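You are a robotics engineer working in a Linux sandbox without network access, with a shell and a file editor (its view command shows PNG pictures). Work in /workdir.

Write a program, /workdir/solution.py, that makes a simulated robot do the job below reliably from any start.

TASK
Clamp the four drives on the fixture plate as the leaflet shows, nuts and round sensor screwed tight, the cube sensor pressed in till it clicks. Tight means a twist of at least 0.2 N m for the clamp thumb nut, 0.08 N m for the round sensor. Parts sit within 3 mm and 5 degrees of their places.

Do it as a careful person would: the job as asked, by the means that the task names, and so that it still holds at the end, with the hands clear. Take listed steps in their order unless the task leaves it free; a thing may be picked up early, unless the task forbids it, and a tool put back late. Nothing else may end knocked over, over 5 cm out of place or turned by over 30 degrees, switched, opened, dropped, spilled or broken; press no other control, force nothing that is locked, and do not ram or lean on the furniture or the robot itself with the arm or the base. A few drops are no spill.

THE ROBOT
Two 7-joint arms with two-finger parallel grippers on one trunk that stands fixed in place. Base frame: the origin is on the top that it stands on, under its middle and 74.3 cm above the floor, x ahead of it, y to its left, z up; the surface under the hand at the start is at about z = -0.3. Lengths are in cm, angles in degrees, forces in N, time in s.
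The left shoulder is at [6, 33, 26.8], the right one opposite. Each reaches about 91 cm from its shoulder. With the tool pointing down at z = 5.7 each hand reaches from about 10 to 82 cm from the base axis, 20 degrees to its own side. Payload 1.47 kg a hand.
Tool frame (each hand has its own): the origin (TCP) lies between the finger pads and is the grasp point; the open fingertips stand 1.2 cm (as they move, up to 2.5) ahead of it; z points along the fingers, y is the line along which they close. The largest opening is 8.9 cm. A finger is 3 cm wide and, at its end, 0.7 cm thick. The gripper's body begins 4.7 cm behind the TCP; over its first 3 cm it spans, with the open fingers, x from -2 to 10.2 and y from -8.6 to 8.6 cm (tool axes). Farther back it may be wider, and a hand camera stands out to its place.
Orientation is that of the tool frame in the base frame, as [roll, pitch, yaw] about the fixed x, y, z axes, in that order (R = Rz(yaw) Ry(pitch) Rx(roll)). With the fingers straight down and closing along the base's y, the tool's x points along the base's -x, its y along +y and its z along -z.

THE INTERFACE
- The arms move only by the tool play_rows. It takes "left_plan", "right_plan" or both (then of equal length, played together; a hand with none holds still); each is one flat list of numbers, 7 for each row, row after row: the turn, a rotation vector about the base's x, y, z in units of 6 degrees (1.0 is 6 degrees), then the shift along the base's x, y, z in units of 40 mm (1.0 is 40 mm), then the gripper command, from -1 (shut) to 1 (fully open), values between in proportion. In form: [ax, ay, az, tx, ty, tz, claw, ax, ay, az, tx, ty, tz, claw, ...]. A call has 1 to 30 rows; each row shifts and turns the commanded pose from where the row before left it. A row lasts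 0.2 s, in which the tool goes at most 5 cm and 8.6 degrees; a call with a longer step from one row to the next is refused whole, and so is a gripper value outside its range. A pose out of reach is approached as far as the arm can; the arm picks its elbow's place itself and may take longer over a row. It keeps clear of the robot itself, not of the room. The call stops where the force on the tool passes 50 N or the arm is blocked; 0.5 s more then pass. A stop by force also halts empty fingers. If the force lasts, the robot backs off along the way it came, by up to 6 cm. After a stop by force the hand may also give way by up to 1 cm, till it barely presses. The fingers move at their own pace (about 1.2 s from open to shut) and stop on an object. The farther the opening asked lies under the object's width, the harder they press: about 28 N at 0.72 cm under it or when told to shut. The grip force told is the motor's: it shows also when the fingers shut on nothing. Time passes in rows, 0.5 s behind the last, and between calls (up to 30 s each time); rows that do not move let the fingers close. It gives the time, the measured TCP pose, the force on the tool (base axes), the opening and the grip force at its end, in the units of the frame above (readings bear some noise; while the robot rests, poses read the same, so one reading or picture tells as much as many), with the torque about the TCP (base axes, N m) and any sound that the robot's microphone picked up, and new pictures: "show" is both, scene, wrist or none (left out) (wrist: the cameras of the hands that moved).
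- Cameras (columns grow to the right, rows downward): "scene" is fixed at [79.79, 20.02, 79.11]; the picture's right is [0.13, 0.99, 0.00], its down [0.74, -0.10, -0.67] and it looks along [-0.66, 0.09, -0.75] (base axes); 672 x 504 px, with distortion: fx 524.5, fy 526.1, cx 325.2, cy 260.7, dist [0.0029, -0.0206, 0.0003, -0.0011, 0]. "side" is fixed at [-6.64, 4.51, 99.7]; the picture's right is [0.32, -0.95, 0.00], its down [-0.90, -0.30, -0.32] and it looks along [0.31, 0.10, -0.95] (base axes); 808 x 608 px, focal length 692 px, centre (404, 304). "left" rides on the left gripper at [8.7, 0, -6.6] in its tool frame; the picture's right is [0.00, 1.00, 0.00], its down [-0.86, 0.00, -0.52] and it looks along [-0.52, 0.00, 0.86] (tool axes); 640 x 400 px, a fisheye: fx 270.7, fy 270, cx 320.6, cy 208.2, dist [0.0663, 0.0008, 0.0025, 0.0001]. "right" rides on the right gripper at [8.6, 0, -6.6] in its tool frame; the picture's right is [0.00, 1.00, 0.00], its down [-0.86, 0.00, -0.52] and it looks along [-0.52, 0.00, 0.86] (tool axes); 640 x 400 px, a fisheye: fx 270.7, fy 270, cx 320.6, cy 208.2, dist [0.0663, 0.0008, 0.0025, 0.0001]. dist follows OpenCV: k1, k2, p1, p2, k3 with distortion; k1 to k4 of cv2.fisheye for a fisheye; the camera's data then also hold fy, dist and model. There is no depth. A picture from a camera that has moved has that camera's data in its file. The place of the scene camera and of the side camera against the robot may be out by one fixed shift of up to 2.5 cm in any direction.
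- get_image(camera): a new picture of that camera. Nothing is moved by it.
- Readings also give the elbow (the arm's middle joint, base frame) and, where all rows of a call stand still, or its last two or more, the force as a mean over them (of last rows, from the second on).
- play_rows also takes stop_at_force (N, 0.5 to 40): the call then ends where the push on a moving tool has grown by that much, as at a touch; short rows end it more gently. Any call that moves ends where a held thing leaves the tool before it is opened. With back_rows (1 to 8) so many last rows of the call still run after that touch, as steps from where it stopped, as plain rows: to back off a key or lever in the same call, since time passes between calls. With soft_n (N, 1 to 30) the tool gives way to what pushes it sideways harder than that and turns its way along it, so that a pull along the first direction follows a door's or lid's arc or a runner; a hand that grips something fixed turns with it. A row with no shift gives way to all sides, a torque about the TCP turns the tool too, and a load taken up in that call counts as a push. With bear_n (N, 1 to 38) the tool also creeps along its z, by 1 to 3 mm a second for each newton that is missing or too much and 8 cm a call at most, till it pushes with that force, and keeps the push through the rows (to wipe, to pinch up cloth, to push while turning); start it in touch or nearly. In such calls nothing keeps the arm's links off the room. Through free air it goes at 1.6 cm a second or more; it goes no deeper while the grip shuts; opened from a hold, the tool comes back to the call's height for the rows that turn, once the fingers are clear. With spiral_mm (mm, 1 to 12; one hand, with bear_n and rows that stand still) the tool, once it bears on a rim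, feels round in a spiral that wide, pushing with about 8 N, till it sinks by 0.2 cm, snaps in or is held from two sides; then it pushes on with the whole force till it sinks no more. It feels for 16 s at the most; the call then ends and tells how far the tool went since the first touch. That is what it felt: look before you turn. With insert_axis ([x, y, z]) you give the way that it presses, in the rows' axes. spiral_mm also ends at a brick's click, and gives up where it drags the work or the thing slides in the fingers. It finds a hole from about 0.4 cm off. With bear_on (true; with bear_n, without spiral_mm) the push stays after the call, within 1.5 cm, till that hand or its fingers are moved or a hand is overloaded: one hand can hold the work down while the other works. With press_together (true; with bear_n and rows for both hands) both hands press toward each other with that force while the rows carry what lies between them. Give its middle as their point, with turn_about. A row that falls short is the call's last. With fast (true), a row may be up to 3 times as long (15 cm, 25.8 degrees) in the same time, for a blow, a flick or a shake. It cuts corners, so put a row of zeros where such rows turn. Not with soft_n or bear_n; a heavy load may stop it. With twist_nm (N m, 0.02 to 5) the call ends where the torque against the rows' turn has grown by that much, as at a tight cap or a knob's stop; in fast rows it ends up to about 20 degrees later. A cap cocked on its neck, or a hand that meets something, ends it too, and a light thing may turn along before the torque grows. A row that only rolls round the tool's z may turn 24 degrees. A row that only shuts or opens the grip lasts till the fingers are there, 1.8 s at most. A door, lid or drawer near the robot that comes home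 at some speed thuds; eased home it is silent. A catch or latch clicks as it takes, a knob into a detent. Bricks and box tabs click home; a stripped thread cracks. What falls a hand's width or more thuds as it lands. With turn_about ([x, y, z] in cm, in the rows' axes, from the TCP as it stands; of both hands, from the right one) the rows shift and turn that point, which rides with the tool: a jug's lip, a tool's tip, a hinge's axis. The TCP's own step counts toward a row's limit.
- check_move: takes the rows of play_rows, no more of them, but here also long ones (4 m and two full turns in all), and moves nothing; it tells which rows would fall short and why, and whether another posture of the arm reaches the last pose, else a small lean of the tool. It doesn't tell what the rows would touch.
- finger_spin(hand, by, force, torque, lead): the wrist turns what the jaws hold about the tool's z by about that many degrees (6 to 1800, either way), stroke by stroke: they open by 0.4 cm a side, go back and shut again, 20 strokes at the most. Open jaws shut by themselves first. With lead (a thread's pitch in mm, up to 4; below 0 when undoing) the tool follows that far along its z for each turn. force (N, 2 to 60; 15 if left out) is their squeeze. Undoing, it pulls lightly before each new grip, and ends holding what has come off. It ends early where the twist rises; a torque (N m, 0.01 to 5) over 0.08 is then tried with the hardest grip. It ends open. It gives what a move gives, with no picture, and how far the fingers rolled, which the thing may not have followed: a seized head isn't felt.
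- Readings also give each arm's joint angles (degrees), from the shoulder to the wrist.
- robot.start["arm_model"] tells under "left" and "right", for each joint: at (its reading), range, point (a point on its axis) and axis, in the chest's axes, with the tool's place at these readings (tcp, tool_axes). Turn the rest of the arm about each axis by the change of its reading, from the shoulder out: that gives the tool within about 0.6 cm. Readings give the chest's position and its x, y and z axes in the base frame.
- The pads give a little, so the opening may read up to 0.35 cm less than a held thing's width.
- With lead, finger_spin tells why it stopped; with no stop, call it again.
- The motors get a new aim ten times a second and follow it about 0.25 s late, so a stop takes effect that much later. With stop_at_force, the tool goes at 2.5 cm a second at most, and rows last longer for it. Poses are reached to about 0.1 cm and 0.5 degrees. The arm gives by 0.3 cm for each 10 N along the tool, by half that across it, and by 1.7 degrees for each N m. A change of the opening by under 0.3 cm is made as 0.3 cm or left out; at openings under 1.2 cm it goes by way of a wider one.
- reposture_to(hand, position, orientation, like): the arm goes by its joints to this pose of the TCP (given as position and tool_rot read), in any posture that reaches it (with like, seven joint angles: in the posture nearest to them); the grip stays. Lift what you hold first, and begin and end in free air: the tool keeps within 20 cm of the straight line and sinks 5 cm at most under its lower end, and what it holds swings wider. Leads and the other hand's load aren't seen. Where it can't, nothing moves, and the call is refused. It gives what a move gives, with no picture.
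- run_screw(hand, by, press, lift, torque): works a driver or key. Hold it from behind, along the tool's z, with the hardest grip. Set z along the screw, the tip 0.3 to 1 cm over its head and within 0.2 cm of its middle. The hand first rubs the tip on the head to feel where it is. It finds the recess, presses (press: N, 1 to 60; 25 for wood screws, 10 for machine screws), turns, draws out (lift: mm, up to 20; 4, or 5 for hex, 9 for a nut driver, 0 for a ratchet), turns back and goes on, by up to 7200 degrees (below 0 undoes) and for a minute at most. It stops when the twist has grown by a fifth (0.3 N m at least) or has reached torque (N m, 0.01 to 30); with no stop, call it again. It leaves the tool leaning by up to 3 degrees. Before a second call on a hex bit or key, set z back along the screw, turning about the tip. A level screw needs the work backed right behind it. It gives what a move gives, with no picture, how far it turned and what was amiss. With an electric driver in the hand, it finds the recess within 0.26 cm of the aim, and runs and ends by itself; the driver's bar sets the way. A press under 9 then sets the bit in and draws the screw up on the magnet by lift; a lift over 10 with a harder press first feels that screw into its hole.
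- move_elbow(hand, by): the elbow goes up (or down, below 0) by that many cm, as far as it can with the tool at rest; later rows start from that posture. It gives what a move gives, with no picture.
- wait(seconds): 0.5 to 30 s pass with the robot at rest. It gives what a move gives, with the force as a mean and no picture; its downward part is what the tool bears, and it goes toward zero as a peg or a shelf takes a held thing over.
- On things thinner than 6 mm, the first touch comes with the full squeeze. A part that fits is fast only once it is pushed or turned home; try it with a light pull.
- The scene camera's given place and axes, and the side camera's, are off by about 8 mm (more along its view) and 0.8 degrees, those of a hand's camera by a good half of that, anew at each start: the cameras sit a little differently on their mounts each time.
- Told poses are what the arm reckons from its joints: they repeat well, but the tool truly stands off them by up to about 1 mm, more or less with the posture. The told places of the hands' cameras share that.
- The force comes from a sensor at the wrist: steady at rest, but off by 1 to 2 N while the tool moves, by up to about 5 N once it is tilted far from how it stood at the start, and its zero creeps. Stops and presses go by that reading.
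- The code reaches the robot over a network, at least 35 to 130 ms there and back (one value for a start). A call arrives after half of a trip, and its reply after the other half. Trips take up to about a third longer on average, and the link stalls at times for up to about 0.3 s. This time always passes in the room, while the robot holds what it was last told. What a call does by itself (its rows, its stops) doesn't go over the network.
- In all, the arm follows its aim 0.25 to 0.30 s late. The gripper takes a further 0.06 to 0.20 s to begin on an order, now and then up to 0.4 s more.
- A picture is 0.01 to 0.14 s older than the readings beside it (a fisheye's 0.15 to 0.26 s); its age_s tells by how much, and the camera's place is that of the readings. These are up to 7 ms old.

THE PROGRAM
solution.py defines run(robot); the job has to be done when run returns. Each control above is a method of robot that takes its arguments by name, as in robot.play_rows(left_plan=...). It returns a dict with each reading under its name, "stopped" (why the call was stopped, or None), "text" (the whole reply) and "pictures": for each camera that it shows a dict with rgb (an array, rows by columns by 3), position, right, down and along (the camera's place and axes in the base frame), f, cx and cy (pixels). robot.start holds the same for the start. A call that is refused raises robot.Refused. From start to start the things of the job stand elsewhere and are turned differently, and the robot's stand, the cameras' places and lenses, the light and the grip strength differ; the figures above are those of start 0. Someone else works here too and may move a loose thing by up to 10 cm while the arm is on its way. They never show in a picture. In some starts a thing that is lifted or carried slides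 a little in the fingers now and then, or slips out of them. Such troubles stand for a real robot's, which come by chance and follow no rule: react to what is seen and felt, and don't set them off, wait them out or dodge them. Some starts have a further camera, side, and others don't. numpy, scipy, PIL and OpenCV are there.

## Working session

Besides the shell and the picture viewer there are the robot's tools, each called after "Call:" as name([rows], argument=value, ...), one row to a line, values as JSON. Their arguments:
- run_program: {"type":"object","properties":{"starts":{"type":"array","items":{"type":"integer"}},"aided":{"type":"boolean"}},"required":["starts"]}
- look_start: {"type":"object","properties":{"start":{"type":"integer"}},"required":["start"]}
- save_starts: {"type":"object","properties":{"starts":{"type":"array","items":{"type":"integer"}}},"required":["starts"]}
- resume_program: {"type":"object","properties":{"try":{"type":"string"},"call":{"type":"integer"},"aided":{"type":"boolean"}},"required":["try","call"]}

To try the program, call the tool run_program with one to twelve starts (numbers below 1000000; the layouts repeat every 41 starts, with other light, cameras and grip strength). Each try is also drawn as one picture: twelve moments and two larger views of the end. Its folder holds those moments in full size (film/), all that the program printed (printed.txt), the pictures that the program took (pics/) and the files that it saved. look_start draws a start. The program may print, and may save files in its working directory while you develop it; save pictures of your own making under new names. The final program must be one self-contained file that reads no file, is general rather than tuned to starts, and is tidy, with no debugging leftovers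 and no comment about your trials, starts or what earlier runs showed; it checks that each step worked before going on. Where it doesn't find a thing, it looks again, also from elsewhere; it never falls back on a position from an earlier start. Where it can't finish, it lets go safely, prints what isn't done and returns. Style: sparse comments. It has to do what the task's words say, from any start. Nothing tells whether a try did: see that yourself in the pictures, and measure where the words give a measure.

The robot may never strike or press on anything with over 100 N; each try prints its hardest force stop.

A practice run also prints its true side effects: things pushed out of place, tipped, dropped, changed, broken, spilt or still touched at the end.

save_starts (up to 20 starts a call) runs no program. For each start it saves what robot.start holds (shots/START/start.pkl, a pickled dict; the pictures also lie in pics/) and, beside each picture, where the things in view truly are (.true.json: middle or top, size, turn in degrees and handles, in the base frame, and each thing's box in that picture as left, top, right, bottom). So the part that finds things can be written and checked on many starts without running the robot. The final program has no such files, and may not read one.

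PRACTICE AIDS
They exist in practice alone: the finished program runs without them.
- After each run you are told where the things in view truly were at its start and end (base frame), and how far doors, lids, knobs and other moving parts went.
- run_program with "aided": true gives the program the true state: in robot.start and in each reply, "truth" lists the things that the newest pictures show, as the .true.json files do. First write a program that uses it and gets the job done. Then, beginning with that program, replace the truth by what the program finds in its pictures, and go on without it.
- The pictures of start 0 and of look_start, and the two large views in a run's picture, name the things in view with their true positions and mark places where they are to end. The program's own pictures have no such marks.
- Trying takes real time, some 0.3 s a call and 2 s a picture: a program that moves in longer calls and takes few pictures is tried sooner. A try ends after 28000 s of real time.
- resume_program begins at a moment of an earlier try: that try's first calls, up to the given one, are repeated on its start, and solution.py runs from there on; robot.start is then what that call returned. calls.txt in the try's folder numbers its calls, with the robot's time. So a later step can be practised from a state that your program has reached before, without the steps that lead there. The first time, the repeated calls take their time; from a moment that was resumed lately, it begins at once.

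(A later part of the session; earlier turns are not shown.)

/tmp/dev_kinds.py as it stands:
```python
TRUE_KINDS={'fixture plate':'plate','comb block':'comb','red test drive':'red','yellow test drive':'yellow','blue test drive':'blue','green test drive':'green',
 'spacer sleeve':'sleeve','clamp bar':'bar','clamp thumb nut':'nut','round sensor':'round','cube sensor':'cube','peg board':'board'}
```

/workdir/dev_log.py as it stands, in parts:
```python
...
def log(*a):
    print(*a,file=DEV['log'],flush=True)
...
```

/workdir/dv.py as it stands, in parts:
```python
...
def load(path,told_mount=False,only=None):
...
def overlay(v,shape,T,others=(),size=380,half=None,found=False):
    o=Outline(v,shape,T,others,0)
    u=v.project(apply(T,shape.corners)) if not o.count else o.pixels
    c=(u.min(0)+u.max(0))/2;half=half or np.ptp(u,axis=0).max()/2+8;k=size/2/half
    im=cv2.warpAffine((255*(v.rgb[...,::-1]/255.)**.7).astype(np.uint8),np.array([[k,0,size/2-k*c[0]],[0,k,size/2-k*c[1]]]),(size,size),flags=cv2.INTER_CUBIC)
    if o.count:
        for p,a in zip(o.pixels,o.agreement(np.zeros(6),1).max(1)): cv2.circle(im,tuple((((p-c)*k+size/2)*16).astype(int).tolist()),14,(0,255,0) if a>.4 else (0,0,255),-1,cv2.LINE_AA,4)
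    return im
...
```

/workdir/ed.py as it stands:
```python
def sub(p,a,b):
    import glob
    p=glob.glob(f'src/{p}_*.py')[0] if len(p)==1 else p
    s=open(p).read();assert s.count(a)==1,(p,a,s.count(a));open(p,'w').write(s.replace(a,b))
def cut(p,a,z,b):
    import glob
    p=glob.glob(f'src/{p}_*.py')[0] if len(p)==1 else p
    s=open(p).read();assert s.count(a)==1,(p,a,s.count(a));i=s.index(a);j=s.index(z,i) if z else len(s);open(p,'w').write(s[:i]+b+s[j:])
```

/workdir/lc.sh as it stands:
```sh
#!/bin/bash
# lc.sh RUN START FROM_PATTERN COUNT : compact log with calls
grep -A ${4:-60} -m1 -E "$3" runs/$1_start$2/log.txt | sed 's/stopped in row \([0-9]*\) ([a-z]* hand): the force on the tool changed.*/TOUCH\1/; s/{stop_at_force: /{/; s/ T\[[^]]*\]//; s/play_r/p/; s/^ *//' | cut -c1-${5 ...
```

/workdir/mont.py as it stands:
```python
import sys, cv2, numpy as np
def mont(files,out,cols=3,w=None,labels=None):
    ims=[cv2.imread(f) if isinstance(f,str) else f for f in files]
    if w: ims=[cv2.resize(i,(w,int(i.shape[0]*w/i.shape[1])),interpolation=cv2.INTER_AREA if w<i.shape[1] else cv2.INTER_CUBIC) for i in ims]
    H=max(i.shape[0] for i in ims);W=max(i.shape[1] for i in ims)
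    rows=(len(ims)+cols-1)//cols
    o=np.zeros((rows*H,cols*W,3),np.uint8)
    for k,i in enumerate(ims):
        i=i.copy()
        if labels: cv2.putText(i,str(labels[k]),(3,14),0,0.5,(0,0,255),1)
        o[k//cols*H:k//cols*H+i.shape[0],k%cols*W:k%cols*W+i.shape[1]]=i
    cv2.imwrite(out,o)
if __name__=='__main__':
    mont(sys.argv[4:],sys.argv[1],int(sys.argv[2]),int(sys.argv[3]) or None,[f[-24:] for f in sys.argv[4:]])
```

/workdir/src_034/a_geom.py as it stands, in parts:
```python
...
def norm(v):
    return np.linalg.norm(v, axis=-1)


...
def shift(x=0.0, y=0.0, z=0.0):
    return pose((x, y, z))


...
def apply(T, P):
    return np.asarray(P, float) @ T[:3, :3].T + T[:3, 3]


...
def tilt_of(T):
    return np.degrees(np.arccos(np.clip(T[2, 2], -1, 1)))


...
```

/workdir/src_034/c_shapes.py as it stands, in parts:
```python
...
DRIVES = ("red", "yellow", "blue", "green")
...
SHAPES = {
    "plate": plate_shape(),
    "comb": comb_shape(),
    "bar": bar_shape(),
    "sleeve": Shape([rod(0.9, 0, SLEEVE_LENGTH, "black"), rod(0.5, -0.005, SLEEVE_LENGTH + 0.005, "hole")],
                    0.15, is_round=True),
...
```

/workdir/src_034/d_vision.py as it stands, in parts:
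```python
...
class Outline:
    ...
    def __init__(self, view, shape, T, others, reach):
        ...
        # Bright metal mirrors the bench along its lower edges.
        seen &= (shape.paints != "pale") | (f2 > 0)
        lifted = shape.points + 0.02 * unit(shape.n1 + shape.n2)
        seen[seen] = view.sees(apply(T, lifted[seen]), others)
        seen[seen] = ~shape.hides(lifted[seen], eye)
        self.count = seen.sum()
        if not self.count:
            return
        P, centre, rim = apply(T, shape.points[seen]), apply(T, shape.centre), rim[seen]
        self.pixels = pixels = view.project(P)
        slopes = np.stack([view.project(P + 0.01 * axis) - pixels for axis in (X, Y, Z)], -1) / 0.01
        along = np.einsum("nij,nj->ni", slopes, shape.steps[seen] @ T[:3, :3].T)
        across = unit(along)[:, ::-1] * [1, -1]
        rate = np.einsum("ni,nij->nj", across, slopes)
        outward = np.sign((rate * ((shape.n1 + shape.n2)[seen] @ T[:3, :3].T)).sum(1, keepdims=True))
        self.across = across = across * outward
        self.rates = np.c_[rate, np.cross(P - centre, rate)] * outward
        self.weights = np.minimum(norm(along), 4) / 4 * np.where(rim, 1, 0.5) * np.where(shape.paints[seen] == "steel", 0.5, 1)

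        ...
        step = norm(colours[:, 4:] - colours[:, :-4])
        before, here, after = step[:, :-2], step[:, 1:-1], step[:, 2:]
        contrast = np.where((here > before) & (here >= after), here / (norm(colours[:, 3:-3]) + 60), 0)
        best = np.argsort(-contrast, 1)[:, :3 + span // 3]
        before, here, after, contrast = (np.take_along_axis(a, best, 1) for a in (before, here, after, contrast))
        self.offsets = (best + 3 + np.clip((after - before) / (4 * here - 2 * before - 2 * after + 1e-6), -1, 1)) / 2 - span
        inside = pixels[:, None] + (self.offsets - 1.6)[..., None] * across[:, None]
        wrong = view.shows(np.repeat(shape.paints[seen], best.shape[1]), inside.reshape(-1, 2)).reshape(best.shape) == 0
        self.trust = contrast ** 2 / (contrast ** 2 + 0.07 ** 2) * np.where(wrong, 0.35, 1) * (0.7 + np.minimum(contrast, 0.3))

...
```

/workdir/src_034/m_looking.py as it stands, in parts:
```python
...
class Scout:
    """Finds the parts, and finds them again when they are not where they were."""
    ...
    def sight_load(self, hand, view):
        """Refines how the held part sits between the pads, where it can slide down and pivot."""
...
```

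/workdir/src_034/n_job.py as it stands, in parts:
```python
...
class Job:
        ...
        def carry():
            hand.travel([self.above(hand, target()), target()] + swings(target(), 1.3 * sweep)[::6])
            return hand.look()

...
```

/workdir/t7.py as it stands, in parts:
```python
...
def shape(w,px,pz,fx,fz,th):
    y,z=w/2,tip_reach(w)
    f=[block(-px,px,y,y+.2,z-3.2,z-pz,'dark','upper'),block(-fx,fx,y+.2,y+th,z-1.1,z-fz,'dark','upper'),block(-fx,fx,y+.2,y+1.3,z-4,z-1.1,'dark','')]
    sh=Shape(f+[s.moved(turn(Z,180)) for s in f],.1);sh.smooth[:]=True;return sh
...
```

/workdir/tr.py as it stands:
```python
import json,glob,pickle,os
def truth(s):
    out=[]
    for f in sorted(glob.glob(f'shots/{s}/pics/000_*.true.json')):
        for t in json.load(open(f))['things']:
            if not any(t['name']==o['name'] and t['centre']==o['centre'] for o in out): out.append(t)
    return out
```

```bash
cd /workdir; ./lc.sh 034 80 "^STEP blue" 60 230 | grep -v repost
```

```text
STEP blue drive call 288 t 571.4
PLAN blue drive sweep 0 ('left', 'cost 0.0', 'open 1.35', 'seat', array([29.12,  8.78,  1.86])) 1s
#289 573.2 l p1  p[29.73,11.29,16.2] r[166.5,-6.1,-119.0] F[-0.1,0.1,1.1] w1.33/0.0  
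fit v50 blue drive 1 0.25 e0.87 p0.99 s0.86 n66 moved [ 0.03 -0.06 -0.  ] off[ 0.04  0.02 -0.04] yaw-0.1 tilt0.0/0
#294 582.6 l p19 {5.0} p[27.1,23.05,11.47] r[-179.9,0.2,-6.2] F[-0.1,-0.4,0.9] w1.33/0.0  
fit v51 blue drive 1 0.25 e0.85 p0.96 s0.82 n90 moved [-0.02 -0.03  0.  ] off[ 0.02 -0.01 -0.04] yaw-0.1 tilt0.0/0
fit v51 blue drive 2 0.08 e0.84 p0.98 s0.83 n156 moved [ 0.    0.01 -0.  ] off[ 0.02  0.   -0.04] yaw-0.1 tilt0.0/0
#297 586.3 l p9 {5.0} p[27.09,23.11,7.6] r[-179.9,0.1,-6.2] F[-0.3,-0.3,0.5] w1.33/0.1  
#298 587.7 l p1  p[27.08,23.1,7.58] r[-179.9,0.1,-6.2] F[-0.3,-0.3,0.7] w0.67/27.9  
#299 589.3 l p5 {38} p[27.09,23.1,10.1] r[-179.9,0.1,-6.2] F[-0.2,-0.3,0.0] w0.67/27.5  
#300 591.3 l p7  p[27.06,23.08,21.16] r[-179.9,0.1,-6.2] F[0.1,-0.3,0.2] w0.67/28.0  
fit v52 fixture plate 1 0.2 e0.63 p0.91 s0.58 n567 moved [-0.01  0.02 -0.  ] off[ 0.02  0.09 -0.02] yaw0.0 tilt0.0/0
load v52 close e0.67 n103 wide e0.67  by [-0.04 -0.03  0.  ] 0.2 off[ 0.03  0.04 -0.05] yaw0.0 tilt0.1/0
#305 599.0 l p18 {5.0} p[29.1,8.78,12.12] r[180.0,0.0,-4.8] F[-0.2,-0.2,0.3] w0.67/27.6  
load v53 close e0.61 n102 wide e0.61  by [-0.02 -0.01 -0.  ] 0.1 off[0.   0.03 0.01] yaw-0.1 tilt0.2/0
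fit v53 fixture plate 2 0.12 e0.57 p0.85 s0.48 n1249 moved [-0.02 -0.02 -0.  ] off[ 0.    0.07 -0.02] yaw0.1 tilt0.0/0
offer [29.08  8.73  9.1 ]
#308 601.2 l p1 {8} p[29.1,8.79,12.14] r[180.0,0.0,-4.8] F[-0.1,-0.2,0.5] w0.67/27.8  
#309 604.4 l p12 {4} p[29.07,8.74,9.09] r[180.0,0.1,-4.8] F[-0.3,-0.2,1.2] w0.67/27.8  TOUCH12
offered [-0.01  0.01 -0.01]
#310 605.6 l p1  p[29.07,8.74,9.08] r[180.0,0.1,-4.8] F[0.1,-0.2,0.8] w1.33/0.1  
#311 607.8 l p8 {8} p[29.0,8.78,13.07] r[180.0,0.1,-4.8] F[-0.3,0.1,0.4] w1.33/0.1  
#314 610.0 l p2  p[29.04,8.79,16.25] r[180.0,0.0,-4.8] F[0.0,-0.3,0.9] w1.33/0.1  
fit v55 blue drive 2 0.1 e0.75 p0.96 s0.72 n196 moved [0.03 0.02 0.06] off[0.02 0.1  0.02] yaw-0.1 tilt0.7/0
DONE blue drive [0.03 0.06 0.22]
STEP green drive call 317 t 613.1
PLAN green drive sweep 0 ('left', 'cost 2.1', 'open 1.35', 'seat', array([28.87,  6.19,  1.86])) 1s
#318 615.1 l p1  p[29.04,8.79,16.23] r[-180.0,0.0,-69.6] F[-0.1,0.0,0.7] w1.33/0.1  
fit v56 green drive 1 0.25 e0.91 p0.97 s0.88 n36 moved [-0.04 -0.01 -0.  ] off[-0.09  0.04 -0.04] yaw-0.4 tilt0.0/0
#323 623.5 l p19 {5.0} p[28.08,28.2,11.82] r[-179.9,-15.0,173.8] F[0.1,0.1,1.0] w1.33/0.0  
fit v57 green drive 1 0.25 e0.90 p0.97 s0.87 n55 moved [ 0.01 -0.04 -0.  ] off[-0.08  0.   -0.04] yaw0.1 tilt0.0/0
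fit v57 green drive 2 0.08 e0.87 p0.97 s0.84 n91 moved [-0.    0.01 -0.  ] off[-0.08  0.01 -0.04] yaw-0.0 tilt0.0/0
#326 627.2 l p9 {5.0} p[28.09,28.21,7.83] r[-180.0,-15.0,173.7] F[-0.1,0.1,1.2] w1.33/0.0  
#327 628.4 l p1  p[28.09,28.21,7.83] r[-179.9,-15.0,174.2] F[0.3,-0.3,1.4] w0.67/27.8  
#328 630.0 l p5 {38} p[28.05,28.2,10.37] r[-180.0,-15.0,174.2] F[0.1,0.1,0.3] w0.67/27.7  
#329 632.1 l p7  p[28.03,28.22,21.39] r[-180.0,-15.0,174.2] F[0.1,0.1,0.5] w0.67/28.0  
fit v58 fixture plate 1 0.2 e0.67 p0.82 s0.55 n541 moved [ 0.03  0.01 -0.  ] off[ 0.03  0.08 -0.02] yaw0.2 tilt0.0/0
load v58 close e0.57 n71 wide e0.70 SLID by [-0.63  0.03  0.62] 4.9 off[ 0.39 -0.02 -0.57] yaw0.4 tilt5.2/0
#334 640.6 l p17 {5.0} p[29.36,6.17,13.12] r[-179.7,-19.7,174.9] F[0.1,0.1,0.7] w0.67/27.7  
load v59 close e0.76 n57 wide e0.76  by [-0.01 -0.03  0.  ] 0.2 off[ 0.34 -0.01 -0.52] yaw0.5 tilt0.4/5
fit v59 fixture plate 2 0.12 e0.61 p0.77 s0.47 n1156 moved [-0.   -0.01 -0.  ] off[ 0.03  0.07 -0.02] yaw0.2 tilt0.0/0
offer [29.34  6.18 10.08]
#337 642.9 l p1 {8} p[29.36,6.17,13.08] r[-179.5,-20.2,174.8] F[0.2,0.0,0.7] w0.67/28.5  
#338 645.1 l p12 {4} p[29.41,6.14,11.28] r[-179.6,-20.2,174.8] F[0.4,0.5,2.0] w0.67/28.1  TOUCH8
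#339 646.5 l p5 {9} p[29.4,6.18,11.11] r[-179.4,-20.2,174.6] F[0.2,0.2,0.6] w0.67/27.7  TOUCH4
#340 648.4 l p5 {12} p[29.65,6.11,10.63] r[-179.4,-20.7,174.5] F[0.1,0.2,0.4] w0.67/27.8  TOUCH5
#341 649.6 l p3 {15} p[29.65,6.05,10.35] r[-179.4,-20.7,174.5] F[2.2,1.5,10.7] w0.67/28.1  
offered [ 0.31 -0.13  0.27]
#342 651.6 l p1  p[29.65,6.06,10.35] r[-179.4,-20.8,174.5] F[-0.1,0.2,1.2] w1.33/0.0  
#343 654.8 l p9 {8} p[29.37,6.14,13.74] r[-179.2,-20.0,174.5] F[0.1,-0.1,1.1] w1.33/0.0  
#346 657.0 l p2  p[29.33,6.19,16.08] r[-179.2,-20.0,174.4] F[0.0,0.0,1.2] w1.33/0.1  
fit v61 green drive 2 0.1 e0.43 p0.93 s0.40 n183 moved [ 0.02 -0.18 -0.06] off[ 0.42 -0.09 -1.  ] yaw0.4 tilt1.8/16
DONE green drive [ 0.18 -0.06  0.25]
STEP first sleeve call 349 t 660.1
PLAN first sleeve sweep 0 ('right', 'cost 0.0', 'open 3.00', 'seat', array([29.83, 17.24,  1.54])) 0s
```

```bash
cd /workdir; cat > /tmp/s.py <<'E'
import glob,re,numpy as np,collections
E=collections.defaultdict(list);n=collections.Counter()
for f in sorted(glob.glob('runs/03[0-4]_*/log.txt')):
    step=None;last=None
    for l in open(f):
        if l.startswith('STEP'): step=re.match(r'STEP (.*) call',l)[1];k=step.split()[-1] if 'sensor' not in step else step
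        if l.startswith('  load'):
            n[k]+=1
            m=re.search(r'off\[(.*?)\]',l)
            if not m: continue
            o=np.array(m[1].split(),float)
            if k in('drive',) and ('SLID' in l) or abs(o).max()>.25: print(f[5:-8],step,l[7:].strip())
        if l.startswith('  fit') and step and step in l: last=l
        if l.startswith('DONE'): E[k].append(float(re.search(r' e(\S+)',last)[1]))
print(n)
for k,v in E.items(): print(k,len(v),np.sort(v)[:10],np.median(v))
E
python3 /tmp/s.py
```

```text
030_start8 red drive v35 close e0.63 n79 wide e0.76 SLID by [0.28 0.04 0.4 ] 1.0 off[-0.08  0.    0.06] yaw0.2 tilt0.7/1
031_start36 round sensor v19 close e0.35 n52 wide e0.35  by [0.19 0.03 0.03] 7.3 off[ 0.03 -0.11  0.27] yaw66.8 tilt7.3/2
031_start36 second sleeve v84 close e0.71 n73 wide e0.71  by [ 0.01  0.01 -0.01] 0.5 off[-0.04  0.27 -0.13] yaw-1.2 tilt0.5/1
031_start38 first comb v34 close e0.25 n196 wide e0.25  by [0. 0. 0.] 0.0 off[-0.24 -0.27 -0.05] yaw-5.1 tilt89.8/115
031_start38 blue drive v111 close e0.58 n66 wide e0.68 SLID by [-0.57  0.02 -0.12] 5.6 off[ 0.81  0.07 -1.49] yaw0.3 tilt84.4/1
031_start38 blue drive v112 close e0.68 n68 wide e0.68  by [-0.08  0.   -0.  ] 0.1 off[ 0.96  0.04 -1.4 ] yaw-0.1 tilt90.2/6
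031_start38 second sleeve v154 close e0.31 n68 wide e0.31  by [0. 0. 0.] 0.0 off[ 0.07  0.18 -0.38] yaw67.0 tilt0.0/1
031_start38 second sleeve v155 close e0.32 n69 wide e0.32  by [0. 0. 0.] 0.0 off[ 0.1   0.19 -0.32] yaw67.0 tilt0.0/1
031_start39 red drive v36 close e0.57 n83 wide e0.67 SLID by [0.16 0.01 0.26] 0.3 off[-0.17  0.01 -0.02] yaw-0.2 tilt0.4/1
031_start45 first sleeve v146 close e0.22 n67 wide e0.27 SLID by [0. 0. 0.] 0.0 off[-0.04 -0.1   2.19] yaw-8.2 tilt0.2/0
031_start45 first sleeve v147 close e0.20 n79 wide e0.33 SLID by [0. 0. 0.] 0.0 off[-0.01 -0.15  2.24] yaw-8.2 tilt0.2/0
031_start45 first sleeve v148 close e0.31 n59 wide e0.31  by [0. 0. 0.] 0.0 off[ 0.07 -0.08  1.56] yaw-22.8 tilt0.1/0
031_start45 first sleeve v149 close e0.28 n59 wide e0.37 SLID by [0. 0. 0.] 0.0 off[0.07 0.02 1.55] yaw-22.7 tilt0.1/0
031_start45 first sleeve v150 close e0.34 n60 wide e0.47 SLID by [ 0.28 -0.05  1.02] 4.0 off[0.04 0.1  0.46] yaw-23.0 tilt3.9/3
034_start46 cube sensor v89 close e0.50 n46 wide e0.50  by [-0.18  0.05 -0.01] 0.3 off[-0.27  0.01 -0.14] yaw-0.4 tilt0.1/0
034_start55 round sensor v19 close e0.39 n48 wide e0.39  by [ 0.32  0.   -0.13] 6.5 off[-0.12 -0.03  0.33] yaw-67.1 tilt6.7/2
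034_start55 round sensor v20 close e0.27 n44 wide e0.27  by [0. 0. 0.] 0.0 off[-0.1  -0.02  0.36] yaw-67.0 tilt0.2/7
034_start75 cube sensor v103 close e0.63 n48 wide e0.63  by [-0.1  -0.02 -0.01] 0.3 off[-0.09 -0.3  -0.05] yaw0.0 tilt0.4/0
034_start75 cube sensor v104 close e0.64 n48 wide e0.64  by [-0.02 -0.02 -0.  ] 0.3 off[-0.05 -0.26 -0.12] yaw0.0 tilt0.6/0
034_start76 round sensor v18 close e0.39 n55 wide e0.39  by [ 0.3   0.   -0.08] 4.3 off[-0.02  0.03  0.36] yaw-66.9 tilt4.4/1
034_start76 green drive v71 close e0.69 n77 wide e0.81 SLID by [-0.48 -0.    0.38] 4.0 off[ 0.02  0.38 -0.48] yaw0.3 tilt4.0/0
034_start76 green drive v72 close e0.64 n85 wide e0.64  by [ 0.   -0.07 -0.  ] 0.5 off[ 0.06  0.24 -0.55] yaw0.0 tilt0.5/4
034_start76 green drive v82 close e0.79 n73 wide e0.79  by [ 0.02 -0.   -0.  ] 0.3 off[-0.03 -0.01  0.33] yaw0.3 tilt0.2/4
034_start76 cube sensor v117 close e0.58 n50 wide e0.73 SLID by [ 0.07  0.04 -0.17] 4.7 off[ 0.02 -0.01  0.27] yaw0.3 tilt5.0/0
034_start76 cube sensor v118 close e0.80 n40 wide e0.80  by [-0.01  0.02  0.  ] 0.1 off[0.05 0.08 0.26] yaw0.0 tilt0.2/5
034_start77 cube sensor v106 close e0.27 n38 wide e0.27  by [0.14 0.02 0.05] 5.9 off[0.29 0.19 0.13] yaw21.6 tilt90.1/93
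034_start77 cube sensor v107 close e0.28 n37 wide e0.28  by [0. 0. 0.] 0.0 off[0.3  0.16 0.12] yaw-63.3 tilt90.1/93
034_start78 round sensor v19 close e0.49 n58 wide e0.49  by [0.03 0.02 0.  ] 0.1 off[-0.11  0.05  0.27] yaw66.8 tilt0.3/2
034_start78 cube sensor v106 close e0.62 n52 wide e0.62  by [ 0.1 -0.   0. ] 0.7 off[ 0.06 -0.07  0.26] yaw0.1 tilt0.8/3
034_start78 cube sensor v107 close e0.66 n45 wide e0.77 SLID by [ 0.09 -0.04  0.  ] 6.8 off[ 0.03 -0.03  0.35] yaw0.0 tilt6.5/2
034_start79 yellow drive v53 close e0.71 n83 wide e0.85 SLID by [ 0.1  -0.02  0.41] 0.7 off[-0.03  0.06  0.03] yaw0.3 tilt0.8/1
034_start79 blue drive v60 close e0.62 n76 wide e0.62  by [-0.01 -0.05 -0.  ] 0.1 off[0.03 0.02 0.26] yaw0.1 tilt0.4/3
034_start80 round sensor v19 close e0.40 n50 wide e0.40  by [ 0.05  0.02 -0.04] 0.4 off[-0.02  0.03  0.27] yaw-67.2 tilt0.4/5
034_start80 red drive v40 close e0.72 n84 wide e0.75 SLID by [-0.04 -0.01  0.11] 0.2 off[-0.01  0.07  0.07] yaw-0.1 tilt0.2/0
034_start80 green drive v58 close e0.57 n71 wide e0.70 SLID by [-0.63  0.03  0.62] 4.9 off[ 0.39 -0.02 -0.57] yaw0.4 tilt5.2/0
034_start80 green drive v59 close e0.76 n57 wide e0.76  by [-0.01 -0.03  0.  ] 0.2 off[ 0.34 -0.01 -0.52] yaw0.5 tilt0.4/5
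Counter({'drive': 146, 'nut': 120, 'comb': 116, 'round sensor': 116, 'bar': 106, 'sleeve': 90, 'cube sensor': 72})
comb 39 [0.54 0.56 0.56 0.57 0.57 0.58 0.58 0.59 0.59 0.6 ] 0.64
drive 68 [0.43 0.63 0.67 0.67 0.68 0.68 0.69 0.69 0.7  0.71] 0.77
round sensor 21 [0.5  0.51 0.53 0.53 0.53 0.54 0.54 0.54 0.54 0.56] 0.57
sleeve 38 [0.37 0.45 0.47 0.47 0.48 0.5  0.5  0.51 0.53 0.53] 0.625
bar 15 [0.73 0.75 0.77 0.8  0.81 0.81 0.82 0.83 0.84 0.85] 0.83
cube sensor 13 [0.65 0.67 0.67 0.68 0.7  0.7  0.71 0.74 0.75 0.76] 0.71
nut 25 [0.59 0.62 0.62 0.63 0.65 0.65 0.65 0.67 0.67 0.67] 0.68
```

```bash
cd /workdir; cat > t81.py <<'E'
from dv import *
# true slides in the hand
for path in sorted(glob.glob('runs/02[3-9]_*')+glob.glob('runs/03[0-9]_*')):
    if not os.path.exists(path+'/views.pkl'): continue
    D=pickle.load(open(path+'/views.pkl','rb'))
    for i,d in enumerate(D):
        if not d.get('load') or not d['truth']: continue
        if D[i-1]['load']!=d['load']: held=d['held'];prev=np.zeros(3)
        k=d['parts'][d['load']][0];c=apply(d['tool']@held,SHAPES[k].centre)
        ts=[t for t in d['truth'] if TRUE_KINDS.get(t['name'])==k]
        if not ts: continue
        t=min(ts,key=lambda t:norm(c-t['centre']));e=d['tool'][:3,:3].T@(t['centre']-c)
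        if norm(e-prev)>.27 and k in DRIVES+('comb','bar') or path[5:] in('034_start76','034_start80') and k=='green':
            print(path[5:],i,k,e.round(2),'g',(-d['tool'][2,:3]).round(2),'tilt %.1f/%s'%(tilt_of(d['tool']@held),t['tilt']),'c',apply(held,SHAPES[k].centre).round(1))
        prev=e
E
python3 t81.py
```

```text
024_start20 34 comb [-0.02 -0.01  0.52] g [-0.  0.  1.] tilt 0.1/0 c [0. 0. 2.]
024_start20 49 blue [0.26 0.06 0.64] g [0.5  0.   0.87] tilt 0.3/1 c [ 1.4 -0.   4. ]
024_start20 75 bar [-0.02  0.03  0.44] g [-0.1   0.    0.99] tilt 30.9/32 c [ 0.3 -0.   2.4]
024_start20 78 bar [ 0.08 -0.02  0.71] g [0.42 0.   0.91] tilt 0.2/5 c [ 0.3 -0.   2.4]
024_start3 23 comb [0.05 0.02 0.39] g [ 0. -0.  1.] tilt 0.1/0 c [-0.  0.  2.]
025_start11 33 red [ 0.12 -0.01  0.51] g [ 0.5  -0.    0.87] tilt 0.1/1 c [ 1.4 -0.   4. ]
025_start17 65 red [-0.14 -0.03  0.29] g [-0.5   0.    0.87] tilt 0.2/1 c [-1.4  0.   4. ]
025_start17 70 yellow [-0.25  0.01  0.45] g [-0.5   0.    0.87] tilt 0.3/1 c [-1.3  0.   4. ]
025_start22 35 comb [ 0.05 -0.05  0.28] g [-0.26  0.    0.97] tilt 0.1/1 c [-0.2  0.   2.3]
025_start22 40 comb [ 0.15 -0.03  0.27] g [0.26 0.   0.97] tilt 0.0/0 c [0.1 0.  2.4]
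025_start22 60 green [-0.18  0.02  0.41] g [-0.5   0.    0.87] tilt 0.3/1 c [-1.4  0.   4.1]
025_start23 23 comb [0.04 0.01 0.38] g [-0.26  0.    0.97] tilt 0.2/1 c [-0.3  0.   2.3]
025_start25 38 red [0.2  0.03 0.26] g [0.5  0.   0.87] tilt 0.1/0 c [ 1.3 -0.   4.1]
029_start27 50 red [-0.11  0.01  0.26] g [0. 0. 1.] tilt 0.1/4 c [ 2.  -0.   3.7]
029_start27 61 red [-0.52  0.06  0.04] g [-0.25 -0.    0.97] tilt 0.0/5 c [-0.5 -0.   3.8]
029_start27 71 blue [-0.09 -0.02  0.87] g [-0.26  0.    0.97] tilt 0.2/1 c [-0.7  0.   4. ]
029_start29 48 green [0.18 0.02 0.37] g [0.5  0.   0.87] tilt 0.1/1 c [ 1.3 -0.   4. ]
029_start31 44 blue [0.16 0.04 0.52] g [ 0.25 -0.    0.97] tilt 0.6/0 c [ 0.6 -0.   4. ]
030_start8 17 comb [0.29 0.11 0.01] g [0.56 0.   0.83] tilt 89.9/90 c [-1.5  0.   1.2]
030_start8 35 red [ 0.29 -0.04  0.47] g [0.5  0.   0.87] tilt 0.2/1 c [ 1.3 -0.   4. ]
031_start35 46 comb [0.15 0.06 0.27] g [-0.83 -0.    0.56] tilt 89.9/90 c [1.3 0.  1.6]
031_start38 34 comb [ 0.12  0.34 -0.01] g [-0.35  0.    0.94] tilt 89.8/115 c [-3.5  0.   1.8]
031_start38 81 comb [-0.24 -0.02  0.12] g [-0.89 -0.    0.45] tilt 0.3/2 c [0.8 0.  4. ]
031_start38 111 blue [-1.37  0.09 -1.61] g [-0. -0.  1.] tilt 90.0/1 c [-0.   0.   6.6]
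031_start39 36 red [0.15 0.03 0.15] g [0.5  0.   0.87] tilt 0.1/1 c [ 1.4 -0.   4. ]
033_start3 33 bar [-0.27  0.06  0.12] g [-0.83 -0.    0.56] tilt 0.1/3 c [2.3 0.  6.9]
034_start57 28 comb [0.23 0.02 0.71] g [ 0.26 -0.    0.97] tilt 0.1/1 c [ 0.1 -0.   2.3]
034_start76 47 comb [ 0.16 -0.03  0.25] g [-0.26  0.    0.97] tilt 0.2/3 c [-0.2  0.   2.3]
034_start76 71 green [0.02 0.05 0.02] g [-0.26  0.    0.97] tilt 0.1/0 c [-0.6  0.   4. ]
034_start76 72 green [-0.07 -0.   -0.06] g [-0.33  0.    0.94] tilt 4.3/4 c [-0.6  0.   4. ]
034_start76 81 green [ 0.2  -0.03  0.25] g [0.5  0.   0.87] tilt 0.3/4 c [-0.5  0.   5. ]
034_start76 82 green [ 0.31 -0.01  0.29] g [ 0.5  -0.    0.87] tilt 0.3/4 c [-0.5  0.   5. ]
034_start79 53 yellow [0.14 0.04 0.42] g [0.5  0.   0.87] tilt 0.1/1 c [ 1.4 -0.   4. ]
034_start79 59 blue [0.24 0.03 0.21] g [0.51 0.   0.86] tilt 0.1/3 c [-0.4 -0.   5. ]
034_start80 58 green [-0.1   0.01  0.18] g [-0.25  0.    0.97] tilt 0.3/0 c [-0.6  0.   4. ]
034_start80 59 green [-0.14 -0.02  0.25] g [-0.34  0.    0.94] tilt 4.7/5 c [-0.6  0.   4. ]
```

```bash
cd /workdir; cat > t82.py <<'E'
from dv import *
ims=[]
for path,i,dz in (('runs/034_start76',71,0),('runs/034_start80',58,.2)):
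    W,H,V=load(path,True,lambda k,d,D:k in(i,i+1));v=V[i];s=SHAPES['green']
    ims+=[cv2.resize(v.rgb[:,120:520,::-1],(480,480)),overlay(v,s,shift(z=-dz)@v.tool@v.d['held'],size=480),overlay(v,s,v.tool@V[i+1].d['held'],size=480)]
cv2.imwrite('v/a.png',np.vstack([np.hstack(ims[:3]),np.hstack(ims[3:])]))
E
python3 t82.py
```

```text
(no output)
```

View /workdir/v/a.png

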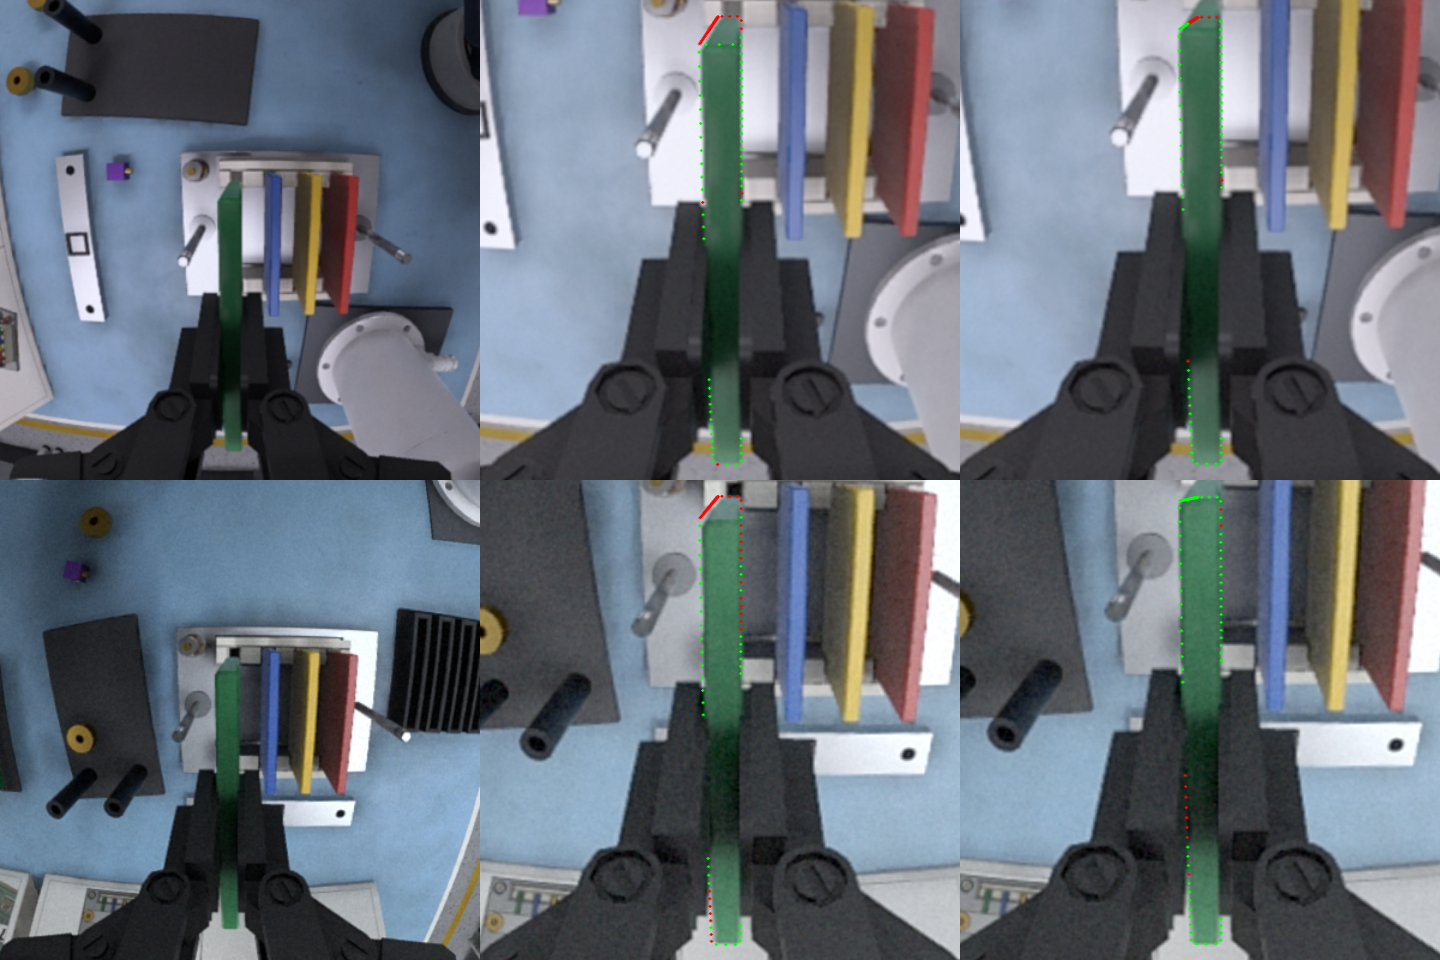

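```bash
cd /workdir; cat > t83.py <<'E'
from dv import *
import collections
# sight_load on all logged first views of a carry.  usage: t83.py 0|1 kinds
kinds=sys.argv[2].replace('drive',','.join(DRIVES)).split(',');E=collections.defaultdict(list)
for path in sorted(glob.glob('runs/02[3459]_*')+glob.glob('runs/03[0-9]_*'))[int(sys.argv[1])::2]:
    if not os.path.exists(path+'/views.pkl'): continue
    W,H,V=load(path,True,lambda i,d,D:d['load'] and d['truth'] and D[i-1]['load']!=d['load'] and d['parts'][d['load']][0] in kinds)
    for i,v in enumerate(V):
        if not v: continue
        d=v.d;h=v.hand;h.load,h.held=v.load[0],d['held'];k=h.load.kind
        D=pickle.load(open(path+'/views.pkl','rb'));h.sag=-D[i-1]['tool'][2,:3]
        ts=[t for t in d['truth'] if TRUE_KINDS.get(t['name'])==k]
        if not ts: continue
        S=Scout.__new__(Scout);c0=apply(v.tool@h.held,h.load.shape.centre);S.sight_load(h,v);T=v.tool@h.held;c=apply(T,h.load.shape.centre)
        t=min(ts,key=lambda t:norm(c-t['centre']));e=norm(c-t['centre']);a=abs(tilt_of(T)-t['tilt']) if tilt_of(T)<20 else 0
        E[k if k not in DRIVES else 'drive'].append((e,a))
        if e>.25 or a>2.5: print(path[5:],i,k,'err %.2f was %.2f tilt %.1f/%s'%(e,norm(c0-t['centre']),tilt_of(T),t['tilt']),'e%.2f/%.2f'%(S.note[0].edges,S.note[1].edges),flush=True)
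for k,x in E.items(): print(k,len(x),np.median(x,0),np.percentile(x,90,0))
E
export OMP_NUM_THREADS=1; time (python3 t83.py 0 drive > /tmp/a0 & python3 t83.py 1 drive >/tmp/a1; wait); cat /tmp/a0 /tmp/a1
cat > /tmp/e.py <<'E'
from ed import *
sub('d',"""        P, centre, rim = apply(T, shape.points[seen]), apply(T, shape.centre), rim[seen]
""","""        P, centre, rim = apply(T, shape.points[seen]), apply(T, shape.centre), rim[seen]
        sheen = ((np.maximum(f1, f2) < 0.25) & ~shape.smooth)[seen, None]
""")
sub('d',"np.where(wrong, 0.35, 1)","np.where(wrong & ~sheen, 0.35, 1)")
E
PYTHONPATH=. python3 /tmp/e.py;  (python3 t83.py 0 drive > /tmp/a0 & python3 t83.py 1 drive >/tmp/a1; wait); cat /tmp/a0 /tmp/a1
```

```text
025_start21 49 yellow err 0.65 was 0.07 tilt 0.7/0 e0.70/0.74
031_start39 71 green err 0.13 was 0.07 tilt 0.3/180 e0.81/0.81
031_start39 77 green err 0.08 was 0.03 tilt 0.1/180 e0.65/0.65
034_start55 59 green err 0.26 was 0.19 tilt 0.6/0 e0.68/0.68
034_start79 59 blue err 0.25 was 0.32 tilt 0.2/3 e0.79/0.79
drive 99 [0.104 0.279] [0.175 0.511]
031_start38 111 blue err 1.69 was 2.12 tilt 84.4/1 e0.58/0.68
034_start76 71 green err 0.61 was 0.05 tilt 4.0/0 e0.69/0.81
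034_start76 81 green err 0.26 was 0.32 tilt 0.4/4 e0.73/0.73
034_start80 58 green err 0.69 was 0.20 tilt 5.2/0 e0.57/0.70
drive 103 [0.101 0.254] [0.161 0.487]
025_start21 49 yellow err 0.66 was 0.07 tilt 0.6/0 e0.73/0.77
031_start39 71 green err 0.13 was 0.07 tilt 0.3/180 e0.81/0.81
031_start39 77 green err 0.09 was 0.03 tilt 0.1/180 e0.69/0.69
034_start55 59 green err 0.26 was 0.19 tilt 0.6/0 e0.68/0.68
034_start79 59 blue err 0.25 was 0.32 tilt 0.2/3 e0.85/0.85
drive 99 [0.103 0.284] [0.175 0.509]
031_start38 111 blue err 1.69 was 2.12 tilt 84.4/1 e0.58/0.68
034_start76 81 green err 0.26 was 0.32 tilt 0.5/4 e0.79/0.79
drive 103 [0.104 0.273] [0.16  0.516]
real	0m18.719s
user	0m35.165s
sys	0m0.352s
```

```bash
cd /workdir; cat > t82.py <<'E'
from dv import *
ims=[]
for path,i in (('runs/025_start21',49),('runs/034_start76',81),('runs/034_start79',59)):
    W,H,V=load(path,True,lambda k,d,D:k in(i,i-1));v=V[i];h=v.hand;h.load,h.held,h.sag=v.load[0],v.d['held'],-V[i-1].tool[2,:3];s=h.load.shape
    S=Scout.__new__(Scout);S.sight_load(h,v)
    for f in S.note[:2]: ims+=[overlay(v,s,f.pose,size=600)[:,180:420]];print(f.edges,f.paint,f.firmness)
cv2.imwrite('v/a.png',np.hstack(ims))
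E
python3 t82.py
```

```text
0.7250376244717105 0.8753524322280081 0.596278412539639
0.7674980319583876 0.9588617117563896 0.6591674590649068
0.7878748431872045 0.9787238136611015 0.6791104609318807
0.7878748431872045 0.9787238136611015 0.6791104609318807
0.8504008424511924 0.8943689543170381 0.6601735846661542
0.8504008424511924 0.8943689543170381 0.6601735846661542
```

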